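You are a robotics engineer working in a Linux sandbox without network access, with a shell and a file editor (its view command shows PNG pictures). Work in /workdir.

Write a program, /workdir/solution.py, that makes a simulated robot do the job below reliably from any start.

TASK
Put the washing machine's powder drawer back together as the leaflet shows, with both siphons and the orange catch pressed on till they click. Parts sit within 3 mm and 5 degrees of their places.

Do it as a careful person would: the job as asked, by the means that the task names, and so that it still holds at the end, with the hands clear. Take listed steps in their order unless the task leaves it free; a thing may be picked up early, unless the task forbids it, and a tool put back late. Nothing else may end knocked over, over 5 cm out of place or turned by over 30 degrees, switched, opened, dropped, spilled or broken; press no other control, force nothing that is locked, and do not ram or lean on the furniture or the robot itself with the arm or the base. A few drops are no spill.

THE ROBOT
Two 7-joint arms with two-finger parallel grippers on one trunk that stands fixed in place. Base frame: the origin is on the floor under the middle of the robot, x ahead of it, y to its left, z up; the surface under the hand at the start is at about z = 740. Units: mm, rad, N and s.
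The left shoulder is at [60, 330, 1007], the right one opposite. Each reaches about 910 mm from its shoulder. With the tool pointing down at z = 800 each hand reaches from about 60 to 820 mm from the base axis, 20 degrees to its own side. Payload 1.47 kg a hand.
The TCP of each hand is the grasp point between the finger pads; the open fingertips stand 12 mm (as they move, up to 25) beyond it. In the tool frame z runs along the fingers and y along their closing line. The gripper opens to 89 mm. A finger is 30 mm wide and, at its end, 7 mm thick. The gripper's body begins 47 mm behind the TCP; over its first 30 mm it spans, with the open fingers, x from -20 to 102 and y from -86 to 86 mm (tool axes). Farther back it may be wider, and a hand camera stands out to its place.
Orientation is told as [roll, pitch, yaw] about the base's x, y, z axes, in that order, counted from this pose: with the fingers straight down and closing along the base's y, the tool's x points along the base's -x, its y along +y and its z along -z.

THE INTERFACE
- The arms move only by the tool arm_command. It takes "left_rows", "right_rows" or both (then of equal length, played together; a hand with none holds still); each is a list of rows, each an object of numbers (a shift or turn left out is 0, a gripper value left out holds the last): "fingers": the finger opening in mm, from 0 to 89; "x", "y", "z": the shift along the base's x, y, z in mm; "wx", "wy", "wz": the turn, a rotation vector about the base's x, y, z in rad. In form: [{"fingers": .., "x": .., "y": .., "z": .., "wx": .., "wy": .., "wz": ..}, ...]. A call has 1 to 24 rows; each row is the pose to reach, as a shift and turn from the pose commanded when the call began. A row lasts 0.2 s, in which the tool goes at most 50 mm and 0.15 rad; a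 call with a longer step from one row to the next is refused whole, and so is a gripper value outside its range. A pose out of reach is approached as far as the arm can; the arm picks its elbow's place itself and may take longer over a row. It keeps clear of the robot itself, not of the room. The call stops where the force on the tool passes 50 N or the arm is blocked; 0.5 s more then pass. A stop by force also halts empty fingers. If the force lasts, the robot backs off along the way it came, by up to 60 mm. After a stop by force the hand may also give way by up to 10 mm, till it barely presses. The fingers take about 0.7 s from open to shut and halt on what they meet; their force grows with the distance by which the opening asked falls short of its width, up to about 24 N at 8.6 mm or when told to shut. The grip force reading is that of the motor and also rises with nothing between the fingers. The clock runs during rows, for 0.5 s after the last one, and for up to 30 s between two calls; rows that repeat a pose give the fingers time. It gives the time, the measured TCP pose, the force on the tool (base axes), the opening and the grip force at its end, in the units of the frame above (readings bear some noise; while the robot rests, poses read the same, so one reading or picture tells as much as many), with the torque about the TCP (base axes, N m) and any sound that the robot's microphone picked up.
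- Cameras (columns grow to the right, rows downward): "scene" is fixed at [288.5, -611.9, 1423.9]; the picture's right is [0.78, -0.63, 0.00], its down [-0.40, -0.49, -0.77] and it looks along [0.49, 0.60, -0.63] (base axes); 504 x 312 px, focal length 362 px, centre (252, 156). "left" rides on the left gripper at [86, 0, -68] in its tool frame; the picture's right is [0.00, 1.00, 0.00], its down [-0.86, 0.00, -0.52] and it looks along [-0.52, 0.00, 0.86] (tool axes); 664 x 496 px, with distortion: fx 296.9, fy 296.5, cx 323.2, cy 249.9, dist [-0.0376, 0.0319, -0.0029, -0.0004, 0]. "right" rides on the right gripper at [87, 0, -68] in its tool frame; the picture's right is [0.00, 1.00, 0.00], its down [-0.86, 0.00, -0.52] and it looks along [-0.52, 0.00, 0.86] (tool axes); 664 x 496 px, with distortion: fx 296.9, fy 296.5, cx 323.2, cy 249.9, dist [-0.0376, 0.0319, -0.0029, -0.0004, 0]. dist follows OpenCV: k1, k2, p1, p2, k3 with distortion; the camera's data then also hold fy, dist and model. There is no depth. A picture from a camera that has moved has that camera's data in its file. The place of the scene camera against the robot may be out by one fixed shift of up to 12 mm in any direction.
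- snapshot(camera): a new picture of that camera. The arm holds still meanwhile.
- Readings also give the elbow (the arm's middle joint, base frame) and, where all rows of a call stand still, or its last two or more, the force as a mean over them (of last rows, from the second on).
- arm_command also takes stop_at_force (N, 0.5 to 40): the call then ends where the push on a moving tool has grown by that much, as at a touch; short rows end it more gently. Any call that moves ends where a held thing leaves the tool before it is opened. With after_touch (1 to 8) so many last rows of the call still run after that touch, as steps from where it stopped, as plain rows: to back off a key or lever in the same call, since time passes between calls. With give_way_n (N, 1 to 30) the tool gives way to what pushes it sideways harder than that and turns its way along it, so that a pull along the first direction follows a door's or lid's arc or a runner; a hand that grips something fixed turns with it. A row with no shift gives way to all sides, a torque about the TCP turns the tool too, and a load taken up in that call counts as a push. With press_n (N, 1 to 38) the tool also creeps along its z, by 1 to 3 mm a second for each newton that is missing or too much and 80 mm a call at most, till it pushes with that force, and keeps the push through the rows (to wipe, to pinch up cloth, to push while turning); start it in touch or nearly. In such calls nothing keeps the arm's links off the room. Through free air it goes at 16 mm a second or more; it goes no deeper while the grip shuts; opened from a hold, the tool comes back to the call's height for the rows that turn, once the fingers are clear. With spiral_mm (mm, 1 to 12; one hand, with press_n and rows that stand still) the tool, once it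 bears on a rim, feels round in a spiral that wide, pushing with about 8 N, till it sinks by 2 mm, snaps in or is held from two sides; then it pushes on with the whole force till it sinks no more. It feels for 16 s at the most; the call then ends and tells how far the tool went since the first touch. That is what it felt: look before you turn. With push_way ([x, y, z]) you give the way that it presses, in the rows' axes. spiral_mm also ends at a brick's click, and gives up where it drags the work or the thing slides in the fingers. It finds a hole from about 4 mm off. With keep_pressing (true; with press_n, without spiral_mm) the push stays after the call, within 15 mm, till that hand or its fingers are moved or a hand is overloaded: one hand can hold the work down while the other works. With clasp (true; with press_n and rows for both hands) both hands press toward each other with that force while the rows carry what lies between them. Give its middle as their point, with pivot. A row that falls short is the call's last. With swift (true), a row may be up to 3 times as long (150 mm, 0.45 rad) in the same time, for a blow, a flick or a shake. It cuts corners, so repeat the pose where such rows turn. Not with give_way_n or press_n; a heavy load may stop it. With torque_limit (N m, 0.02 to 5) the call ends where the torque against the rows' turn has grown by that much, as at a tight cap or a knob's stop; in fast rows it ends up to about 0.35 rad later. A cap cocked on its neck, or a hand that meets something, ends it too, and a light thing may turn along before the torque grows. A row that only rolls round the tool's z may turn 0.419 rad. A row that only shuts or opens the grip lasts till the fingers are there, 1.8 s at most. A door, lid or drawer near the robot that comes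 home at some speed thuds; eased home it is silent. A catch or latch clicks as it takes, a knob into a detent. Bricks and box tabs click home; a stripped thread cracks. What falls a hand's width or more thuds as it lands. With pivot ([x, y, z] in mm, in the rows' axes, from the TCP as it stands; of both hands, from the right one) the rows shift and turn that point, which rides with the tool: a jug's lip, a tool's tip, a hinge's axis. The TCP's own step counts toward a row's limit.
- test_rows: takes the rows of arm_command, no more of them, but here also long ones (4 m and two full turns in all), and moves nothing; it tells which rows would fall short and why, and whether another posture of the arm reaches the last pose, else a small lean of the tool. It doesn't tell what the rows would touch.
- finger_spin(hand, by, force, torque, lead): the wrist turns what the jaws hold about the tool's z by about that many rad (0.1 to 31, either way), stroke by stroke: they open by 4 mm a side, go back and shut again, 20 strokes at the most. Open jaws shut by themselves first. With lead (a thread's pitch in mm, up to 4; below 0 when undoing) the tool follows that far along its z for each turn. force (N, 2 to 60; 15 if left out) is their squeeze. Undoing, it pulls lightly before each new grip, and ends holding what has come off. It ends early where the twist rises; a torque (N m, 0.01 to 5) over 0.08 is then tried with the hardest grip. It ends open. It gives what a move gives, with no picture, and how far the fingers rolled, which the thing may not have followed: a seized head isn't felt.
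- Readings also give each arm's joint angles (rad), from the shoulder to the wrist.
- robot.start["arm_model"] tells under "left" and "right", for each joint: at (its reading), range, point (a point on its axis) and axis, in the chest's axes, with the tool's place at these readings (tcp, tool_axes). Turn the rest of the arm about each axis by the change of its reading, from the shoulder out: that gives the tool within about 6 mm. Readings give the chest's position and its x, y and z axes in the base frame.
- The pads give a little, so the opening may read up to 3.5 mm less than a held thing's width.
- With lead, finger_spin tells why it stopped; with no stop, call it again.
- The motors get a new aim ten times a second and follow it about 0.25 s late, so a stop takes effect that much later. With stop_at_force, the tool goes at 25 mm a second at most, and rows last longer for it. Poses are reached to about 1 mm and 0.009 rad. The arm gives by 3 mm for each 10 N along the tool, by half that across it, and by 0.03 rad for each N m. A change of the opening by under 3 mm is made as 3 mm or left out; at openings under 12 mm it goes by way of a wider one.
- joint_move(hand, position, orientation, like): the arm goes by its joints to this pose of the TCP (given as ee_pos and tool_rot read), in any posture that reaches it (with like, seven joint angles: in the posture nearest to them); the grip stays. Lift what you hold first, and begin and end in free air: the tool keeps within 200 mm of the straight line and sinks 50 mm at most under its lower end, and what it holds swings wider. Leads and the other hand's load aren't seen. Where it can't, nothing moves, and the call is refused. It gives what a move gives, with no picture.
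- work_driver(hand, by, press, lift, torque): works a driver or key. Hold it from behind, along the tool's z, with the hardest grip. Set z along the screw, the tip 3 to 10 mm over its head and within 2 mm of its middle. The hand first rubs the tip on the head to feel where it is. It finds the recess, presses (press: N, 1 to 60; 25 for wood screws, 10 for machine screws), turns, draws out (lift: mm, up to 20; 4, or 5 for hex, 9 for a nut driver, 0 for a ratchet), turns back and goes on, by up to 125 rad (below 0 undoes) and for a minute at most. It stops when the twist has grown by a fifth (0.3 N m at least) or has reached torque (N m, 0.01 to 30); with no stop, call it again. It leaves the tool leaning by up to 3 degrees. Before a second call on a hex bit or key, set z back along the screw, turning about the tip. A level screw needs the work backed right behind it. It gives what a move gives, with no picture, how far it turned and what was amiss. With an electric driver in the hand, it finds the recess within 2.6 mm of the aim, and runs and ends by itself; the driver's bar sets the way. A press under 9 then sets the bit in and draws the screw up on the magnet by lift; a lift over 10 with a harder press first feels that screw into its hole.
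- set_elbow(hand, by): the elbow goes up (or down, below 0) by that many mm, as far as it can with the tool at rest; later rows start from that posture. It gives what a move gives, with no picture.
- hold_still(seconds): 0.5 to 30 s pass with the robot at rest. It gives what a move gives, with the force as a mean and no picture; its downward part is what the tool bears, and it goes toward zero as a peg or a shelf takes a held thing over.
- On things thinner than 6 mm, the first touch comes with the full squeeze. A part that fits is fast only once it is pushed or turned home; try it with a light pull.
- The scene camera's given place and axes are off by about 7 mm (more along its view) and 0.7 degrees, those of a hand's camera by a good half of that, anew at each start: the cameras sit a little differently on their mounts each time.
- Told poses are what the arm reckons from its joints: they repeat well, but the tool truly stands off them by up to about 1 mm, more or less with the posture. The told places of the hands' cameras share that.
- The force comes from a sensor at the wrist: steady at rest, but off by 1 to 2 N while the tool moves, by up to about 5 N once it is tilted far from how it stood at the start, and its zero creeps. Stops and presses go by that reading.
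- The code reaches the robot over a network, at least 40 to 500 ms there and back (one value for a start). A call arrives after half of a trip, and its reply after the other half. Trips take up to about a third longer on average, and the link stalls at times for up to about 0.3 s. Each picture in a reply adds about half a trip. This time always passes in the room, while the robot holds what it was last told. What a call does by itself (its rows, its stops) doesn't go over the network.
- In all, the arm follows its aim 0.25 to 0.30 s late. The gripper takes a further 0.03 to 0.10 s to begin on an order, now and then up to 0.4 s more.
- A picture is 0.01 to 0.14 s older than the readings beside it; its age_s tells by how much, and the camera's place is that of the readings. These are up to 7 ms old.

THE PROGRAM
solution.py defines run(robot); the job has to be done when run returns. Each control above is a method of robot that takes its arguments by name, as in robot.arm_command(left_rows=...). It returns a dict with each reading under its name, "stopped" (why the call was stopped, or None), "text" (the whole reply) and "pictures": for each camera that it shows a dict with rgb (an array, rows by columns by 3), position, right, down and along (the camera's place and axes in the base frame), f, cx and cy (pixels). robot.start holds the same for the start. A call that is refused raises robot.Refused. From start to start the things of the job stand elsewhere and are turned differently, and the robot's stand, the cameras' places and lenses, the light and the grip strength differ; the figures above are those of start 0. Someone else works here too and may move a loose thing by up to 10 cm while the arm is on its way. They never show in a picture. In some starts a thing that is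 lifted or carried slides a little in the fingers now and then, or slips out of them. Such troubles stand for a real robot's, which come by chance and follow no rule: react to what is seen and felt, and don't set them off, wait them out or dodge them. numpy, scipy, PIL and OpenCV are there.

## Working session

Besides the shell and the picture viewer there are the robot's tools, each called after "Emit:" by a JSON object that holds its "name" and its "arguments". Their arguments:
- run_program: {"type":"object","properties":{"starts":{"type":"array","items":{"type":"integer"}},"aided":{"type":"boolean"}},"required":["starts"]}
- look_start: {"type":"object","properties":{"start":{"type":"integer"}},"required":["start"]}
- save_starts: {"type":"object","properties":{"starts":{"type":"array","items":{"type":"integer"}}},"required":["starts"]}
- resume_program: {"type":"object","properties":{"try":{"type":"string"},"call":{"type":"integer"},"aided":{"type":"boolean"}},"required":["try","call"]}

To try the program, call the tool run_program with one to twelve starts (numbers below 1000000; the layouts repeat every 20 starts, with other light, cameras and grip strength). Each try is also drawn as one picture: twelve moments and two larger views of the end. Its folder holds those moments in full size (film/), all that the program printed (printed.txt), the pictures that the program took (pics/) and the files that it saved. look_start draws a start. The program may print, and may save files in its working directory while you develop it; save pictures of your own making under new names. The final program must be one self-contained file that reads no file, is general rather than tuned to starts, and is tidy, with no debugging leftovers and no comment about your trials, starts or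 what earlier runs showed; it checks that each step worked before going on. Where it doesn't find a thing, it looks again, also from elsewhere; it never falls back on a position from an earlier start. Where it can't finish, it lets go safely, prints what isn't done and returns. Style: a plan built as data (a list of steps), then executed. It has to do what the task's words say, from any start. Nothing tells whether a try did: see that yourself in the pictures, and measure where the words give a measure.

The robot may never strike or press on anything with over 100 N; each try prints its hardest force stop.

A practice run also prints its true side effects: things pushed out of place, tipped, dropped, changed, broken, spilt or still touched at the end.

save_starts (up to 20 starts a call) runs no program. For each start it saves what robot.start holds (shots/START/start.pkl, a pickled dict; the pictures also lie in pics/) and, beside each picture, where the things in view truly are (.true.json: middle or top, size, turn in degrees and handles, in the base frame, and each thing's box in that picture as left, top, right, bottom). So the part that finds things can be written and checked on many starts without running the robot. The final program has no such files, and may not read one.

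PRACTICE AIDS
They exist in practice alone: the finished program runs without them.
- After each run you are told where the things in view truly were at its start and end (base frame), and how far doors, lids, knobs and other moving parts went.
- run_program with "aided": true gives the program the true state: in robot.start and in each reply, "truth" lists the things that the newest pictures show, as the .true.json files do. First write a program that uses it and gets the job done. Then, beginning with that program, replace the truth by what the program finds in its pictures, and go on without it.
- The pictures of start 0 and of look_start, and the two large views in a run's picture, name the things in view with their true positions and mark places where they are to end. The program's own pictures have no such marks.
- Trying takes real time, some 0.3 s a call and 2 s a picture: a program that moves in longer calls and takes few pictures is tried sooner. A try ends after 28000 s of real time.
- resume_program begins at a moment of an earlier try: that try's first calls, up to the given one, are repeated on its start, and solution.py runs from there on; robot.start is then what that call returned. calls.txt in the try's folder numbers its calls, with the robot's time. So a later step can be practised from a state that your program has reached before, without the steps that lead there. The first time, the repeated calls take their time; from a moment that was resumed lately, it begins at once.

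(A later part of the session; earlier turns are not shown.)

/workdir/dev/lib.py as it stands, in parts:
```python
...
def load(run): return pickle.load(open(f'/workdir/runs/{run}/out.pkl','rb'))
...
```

View /tmp/o.png

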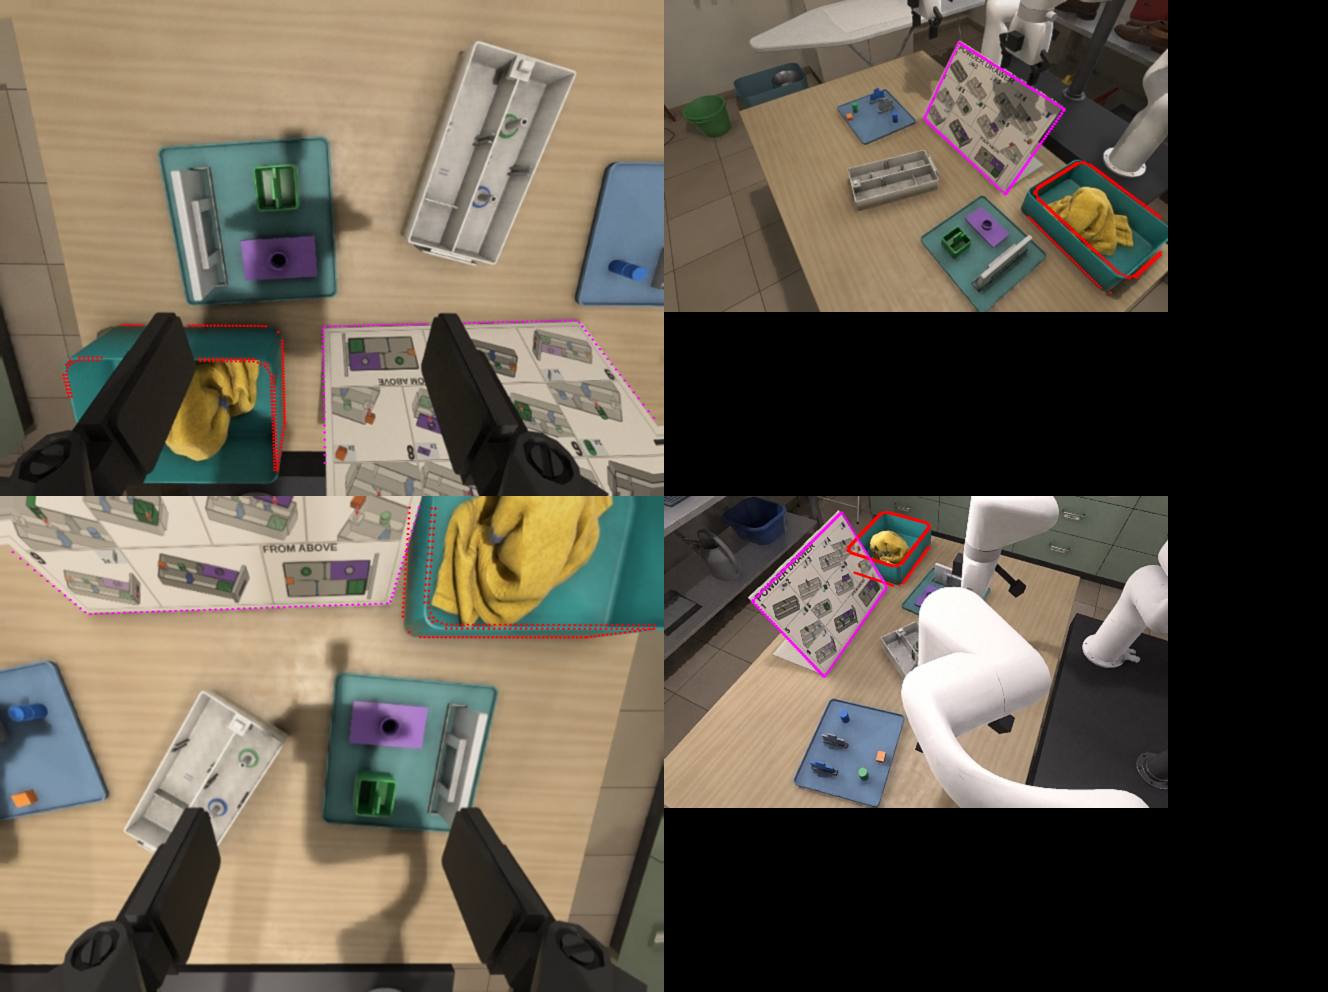

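```bash
cd /workdir && grep -E "^EXP (dos|soft|draw)|both|drawer entry" runs/013_start27/log.txt | grep -v "^EXP drawer moved" | cut -c1-110; grep -E "down to|press at" runs/011_start27/log.txt | cut -c1-150; python3 - <<'E'
import pickle,numpy as np
np.set_printoptions(suppress=True,precision=2)
s=pickle.load(open('shots/4/start.pkl','rb')); print(s.keys())
for k,v in s['arm_model']['left'].items(): print(k,np.array(v))
E
```

```text
    both 0.68 [ 0.26 -0.27 -0.32] [ 0.21 -0.25 -0.33]
    drawer entry 0.7 [0.14 0.1  0.15] [ 0.04  0.05 -0.01] off [ 0.01  0.05 -0.55] [0.17 0.05 0.03]
EXP dosing insert 0 0 in 44.0 drawer moved [-0.1 -0.1]
EXP dosing insert 0.5 0 in 43.5 drawer moved [-0.1 -0. ]
EXP dosing insert -0.5 0 in 43.5 drawer moved [0.1 0.1]
EXP dosing insert 1 0 STOP 50.3 drawer moved [ 0.2 -0.1]
EXP dosing insert -1 0 in 43.9 drawer moved [-0.2 -0.1]
EXP dosing insert 1.5 0 STOP 50.5 drawer moved [0.1 0.4]
EXP dosing insert -1.5 0 in 43.9 drawer moved [-0.  -0.3]
EXP dosing insert 2.2 0 STOP 50.2 drawer moved [ 0. -0.]
EXP dosing insert -2.2 0 in 43.6 drawer moved [-0.1  0.1]
EXP dosing insert 3 0 STOP 50.1 drawer moved [ 0.2 -0.2]
EXP dosing insert -3 0 in 43.7 drawer moved [-0.  0.]
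EXP dosing insert 0 0 STOP 50.0 drawer moved [-0.2  0. ]
EXP dosing insert 0 0.5 STOP 50.0 drawer moved [0.2 0.3]
EXP dosing insert 0 -0.5 STOP 50.4 drawer moved [ 0.1 -0.2]
EXP dosing insert 0 1 STOP 50.3 drawer moved [-0.2  0.2]
EXP dosing insert 0 -1 STOP 50.1 drawer moved [ 0.1 -0.5]
EXP dosing insert 0 1.5 STOP 50.4 drawer moved [-0.  -0.1]
EXP dosing insert 0 -1.5 STOP 50.3 drawer moved [0.1 0.2]
EXP dosing insert 0 2.2 STOP 50.7 drawer moved [-0.1 -0.4]
EXP dosing insert 0 -2.2 STOP 50.2 drawer moved [-0.   0.2]
EXP dosing insert 0 3 STOP 50.3 drawer moved [-0.  -0.2]
EXP dosing insert 0 -3 STOP 50.8 drawer moved [0.2 0.1]
    both 0.61 [-0.55  0.39  0.11] [-0.05 -0.29 -0.02]
    drawer entry 0.38 [-0.24 -0.28  0.33] [0.1  0.01 0.39] off [ 0.37 -0.3  -0.47] [-0.16  0.22  0.19]
EXP softener lid 0 1 STOP 50.0 drawer moved [-0.3  0. ]
EXP softener lid 0 -1 STOP 49.7 drawer moved [ 0.4 -0.5]
EXP softener lid 0 1.5 STOP 49.4 drawer moved [-0.2 -0.9]
EXP softener lid 0 -1.5 STOP 49.3 drawer moved [ 0.  -0.9]
EXP softener lid 0 2.2 STOP 49.7 drawer moved [-0.3 -0.5]
EXP softener lid 0 -2.2 STOP 49.4 drawer moved [ 0.2 -0.6]
EXP softener lid 0 3 STOP 49.6 drawer moved [ 0.1 -0.9]
EXP softener lid 0 -3 STOP 49.2 drawer moved [ 0.4 -0.3]
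    both 0.67 [-1.37  0.08 -0.89] [-0.05 -0.69  0.17]
    drawer entry 0.29 [ 0.07  0.26 -0.07] [ 0.05  0.   -0.15] off [0.77 0.3  4.98] [ 0.03 -0.26  0.03]
EXP drawer front 0 0 STOP 50.2 drawer moved [ 0.4 -0. ]
EXP drawer front 0.5 0 STOP 50.1 drawer moved [ 0.1 -0. ]
EXP drawer front -0.5 0 STOP 50.4 drawer moved [0.3 0.1]
EXP drawer front 1 0 STOP 49.9 drawer moved [0.2 0.1]
EXP drawer front -1 0 STOP 50.1 drawer moved [0.2 0.2]
EXP drawer front 1.5 0 STOP 50.1 drawer moved [0.5 0.2]
EXP drawer front -1.5 0 STOP 49.8 drawer moved [0.6 0.3]
EXP drawer front 2.2 0 STOP 49.5 drawer moved [-0.1  0.2]
EXP drawer front -2.2 0 STOP 49.4 drawer moved [0.4 0.1]
EXP drawer front 3 0 in 43.5 drawer moved [ 0.2 -0.1]
EXP drawer front -3 0 STOP 48.9 drawer moved [ 0.2 -0.1]
EXP drawer front 0 0 STOP 48.8 drawer moved [ 0.3 -0.1]
EXP drawer front 0 0.5 STOP 48.7 drawer moved [0.6 0.5]
EXP drawer front 0 -0.5 STOP 48.5 drawer moved [0.3 0. ]
EXP drawer front 0 1 STOP 48.4 drawer moved [-0.2  0. ]
EXP drawer front 0 -1 STOP 48.3 drawer moved [0.5 0.1]
EXP drawer front 0 1.5 STOP 48.3 drawer moved [-0.   0.1]
EXP drawer front 0 -1.5 STOP 48.2 drawer moved [ 0.  -0.1]
EXP drawer front 0 2.2 STOP 47.8 drawer moved [0.2 0.1]
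EXP drawer front 0 -2.2 STOP 48.1 drawer moved [-0.1 -0.1]
EXP drawer front 0 3 STOP 48.6 drawer moved [0.  0.1]
EXP drawer front 0 -3 STOP 48.2 drawer moved [ 0.2 -0.1]
    down to 42.0 at 38.5 z 854.3 [-0.1, 0.1, 0.2] 3.9 []
    down to 7.5 at 3.1 z 818.9 [0.1, 0.2, 0.1] 3.9 []
    down to 1 at 0.6 z 816.4 [0.2, 0.3, 0.7] 3.9 ["stopped in row 7 (left hand): the force on the tool changed by as much as was asked; the commanded 
    down to 42.0 at 38.1 z 853.7 [0.0, 0.3, 0.3] 3.9 []
    down to 7.5 at 2.7 z 818.3 [0.1, 0.0, 0.3] 3.9 []
    down to 1 at 0.5 z 816.1 [0.2, 0.1, 0.9] 3.9 ["stopped in row 7 (left hand): the force on the tool changed by as much as was asked; the commanded 
    down to 32 at 23.8 z 817.7 [-0.1, 0.1, 0.0] 20.7 []
    down to 11.5 at 3.6 z 797.5 [0.1, 0.2, 0.9] 20.7 []
    down to 5 at 0.8 z 794.7 [0.2, 0.2, 1.0] 20.7 ["stopped in row 7 (left hand): the force on the tool changed by as much as was asked; the commanded
    press at -18.8 z 775.1 [-1.1, 3.0, 19.2] 20.7 ['heard: snap']
    down to 32 at 24.5 z 819.8 [0.2, 0.1, 0.4] 20.7 []
    down to 11.5 at 3.9 z 799.2 [0.1, 0.3, 0.8] 20.7 []
    down to 5 at 0.2 z 795.5 [0.1, 0.1, 0.8] 20.7 ["stopped in row 7 (left hand): the force on the tool changed by as much as was asked; the commanded
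    press at -20.2 z 775.1 [-0.4, 1.6, 19.3] 20.7 ['heard: snap']
    down to 42.0 at 38.0 z 852.9 [0.3, -0.2, -0.7] 3.9 []
    down to 7.5 at 3.8 z 818.7 [0.4, -0.1, -0.6] 3.9 []
    down to 1 at 1.0 z 815.9 [0.3, -0.3, 0.2] 3.9 ["stopped in row 7 (right hand): the force on the tool changed by as much as was asked; the commande
    down to 46 at 3.3 z 822.8 [0.1, 0.3, -0.6] 28.1 []
    down to 45.5 at 3.4 z 822.9 [0.1, 0.2, -0.4] 28.1 []
    down to 39 at -0.0 z 819.5 [0.1, -0.5, 0.3] 28.1 ["stopped in row 7 (right hand): the force on the tool changed by as much as was asked; the comma
    down to 54 at 3.9 z 824.3 [0.7, -0.6, 0.4] 20.0 []
    down to 53.5 at 3.9 z 824.3 [0.4, -0.4, 0.2] 20.0 []
    down to 47 at 2.0 z 822.4 [0.0, 0.2, 0.9] 20.0 ["stopped in row 7 (left hand): the force on the tool changed by as much as was asked; the commande
    press at 0.3 z 820.7 [-7.1, 3.8, 27.6] 20.0 ['heard: snap']
    down to 37 at 48.2 z 869.4 [0.4, 0.0, 0.3] 12.0 ["stopped in row 4 (right hand): the force on the tool changed by as much as was asked; the comman
dict_keys(['stopped', 'text', 't', 'left_ee_pos', 'left_tool_rot', 'left_ft_force', 'left_ft_torque', 'left_width', 'left_gripper_force', 'left_joint angles', 'left_elbow', 'right_ee_pos', 'right_tool_rot', 'right_ft_force', 'right_ft_torque', 'right_width', 'right_gripper_force', 'right_joint angles', 'right_elbow', 'chest position', 'chest axes', 'pictures', 'arm_model'])
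at [ 1.29 -0.37 -0.93  2.06 -0.3   1.32 -2.67]
range [[-3.05  3.05]
 [-2.02  2.06]
 [-3.05  3.05]
 [-0.05  3.16]
 [-3.05  3.05]
 [-1.66  3.11]
 [-3.05  3.05]]
point [[ 60.  330.    0. ]
 [ 60.  330.    0. ]
 [ 31.3 431.5 273.3]
 [ 79.8 415.  284.6]
 [402.2 276.3 271.7]
 [402.2 276.3 271.7]
 [469.9 241.8 174.7]]
axis [[ 0.    0.   -1.  ]
 [ 0.96  0.27  0.  ]
 [ 0.1  -0.35 -0.93]
 [ 0.37  0.88 -0.29]
 [-0.86  0.44  0.25]
 [ 0.45  0.89 -0.  ]
 [ 0.    0.    1.  ]]
slides [False False False False False False False]
tcp [469.9 241.7  24.9]
tool_axes [[-1.  0.  0.]
 [ 0.  1. -0.]
 [ 0. -0. -1.]]
```

```bash
cd /workdir && cat dev/e4.py; grep -n "test_rows" -r dev/*.py | head; grep -h -A6 "fall short" runs/00[5-8]*/printed.txt | head -30; grep -h "!!" runs/011*/log.txt | sort | uniq | head -20
```

```text
import pickle
def run(robot):
    L,R=Hand(robot,'left'),Hand(robot,'right'); out=[]
    for h in(L,R):
        T=h.T.copy(); T[2,3]=1110; h.go(T)
    for h in(L,R):
        for k,(x,y,sl) in enumerate(((610,210,.25),(430,210,.25))):
            st=h.move(h.aimed((x,y*h.side,740),460,np.pi,sl),rest=1); v=h.look(); v.hand=h.name; del v.image; out.append(v.__dict__)
            print(h.name,st,h.T[:3,3].round(),round(h.spare_reach(h.T)),round(h.wrist_roll(h.T),2),h.read('joint angles'),h.read('elbow'))
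    pickle.dump((out,robot.snapshot(camera='scene')['truth']),open('out.pkl','wb'))
dev/e2.py:13:    print(robot.test_rows(right_rows=[dict(x=300),dict(x=600)]))
{'stopped': None, 'text': 'right hand would fall short: row 1, 2 (row 1: the arm is stretched; short by 17.0 mm and 0.0 rad; no clear posture reaches the last pose from here)', 'right hand would fall short': 'row 1, 2 (row 1: the arm is stretched; short by 17.0 mm and 0.0 rad; no clear posture reaches the last pose from here)', 'truth': [{'name': 'powder drawer', 'centre': [509.0, -16.0, 769.0], 'size': [258.0, 130.0, 58.0], 'yaw': -40.0, 'tilt': 0, 'foot_top_z': [740.0, 798.0]}, {'name': 'liquid gate', 'centre': [660.0, 340.0, 775.0], 'size': [4.0, 59.0, 62.0], 'yaw': -90.0, 'tilt': 0, 'foot_top_z': [744.0, 806.0]}, {'name': 'lane divider', 'centre': [660.0, 270.0, 775.0], 'size': [4.0, 59.0, 62.0], 'yaw': -90.0, 'tilt': 0, 'foot_top_z': [744.0, 806.0]}, {'name': 'dosing insert', 'centre': [540.0, -295.0, 776.0], 'size': [55.0, 59.0, 64.0], 'yaw': -90.0, 'tilt': 0, 'foot_top_z': [744.0, 808.0]}, {'name': 'softener lid', 'centre': [645.0, -305.0, 756.0], 'size': [110.0, 63.0, 24.0], 'yaw': -90.0, 'tilt': 0, 'foot_top_z': [744.0, 768.0]}, {'name': 'drawer front', 'centre': [595.0, -405.0, 780.0], 'size': [20.0, 170.0, 72.0], 'yaw': -90.0, 'tilt': 0, 'foot_top_z': [744.0, 816.0]}, {'name': 'softener siphon', 'centre': [660.0, 200.0, 763.0], 'size': [21.0, 21.0, 38.0], 'yaw': -90.0, 'tilt': 0, 'foot_top_z': [744.0, 782.0]}, {'name': 'bleach siphon', 'centre': [560.0, 330.0, 763.0], 'size': [21.0, 21.0, 38.0], 'yaw': -90.0, 'tilt': 0, 'foot_top_z': [744.0, 782.0]}, {'name': 'release catch', 'centre': [560.0, 230.0, 751.0], 'size': [20.0, 24.0, 14.0], 'yaw': -90.0, 'tilt': 0, 'foot_top_z': [744.0, 758.0]}, {'name': 'blue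 parts tray', 'centre': [615.0, 270.0, 749.0], 'size': [240.0, 220.0, 18.0], 'yaw': -90.0, 'tilt': 0, 'foot_top_z': [740.0, 758.0]}], 'pictures': {}}
0 drawer [445.6, 36.3, 834.4] [446.5  36.4 834.6] 5.9
1 drawer [405.8, 32.8, 834.5] [406.5  32.9 834.6] 11.7
2 drawer [403.1, 72.9, 834.5] [403.   73.  834.6] 17.5
3 drawer [500.2, -8.5, 834.7] [500.1  -8.6 834.6] 25.5
4 drawer [459.9, -13.0, 834.5] [460.1 -12.1 834.6] 32.6
5 drawer [457.0, 27.7, 834.5] [456.6  28.  834.6] 40.1
   !! 104 stopped in row 21 (right hand): the held thing left the tool; the commanded pose is now the measured one
   !! 106 stopped in row 11 (left hand): the held thing left the tool; the commanded pose is now the measured one
   !! 108 stopped in row 8 (left hand): the held thing left the tool; the commanded pose is now the measured one
   !! 110 stopped in row 12 (left hand): the held thing left the tool; the commanded pose is now the measured one
   !! 163 stopped in row 17 (left hand): the held thing left the tool; the commanded pose is now the measured one
   !! 165 stopped in row 4 (left hand): the held thing left the tool; the commanded pose is now the measured one
   !! 189 stopped in row 4 (right hand): the held thing left the tool; the commanded pose is now the measured one
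   !! 214 stopped in row 12 (right hand): the held thing left the tool; the commanded pose is now the measured one
   !! 79 stopped in row 1 (right hand): the held thing left the tool; the commanded pose is now the measured one
```

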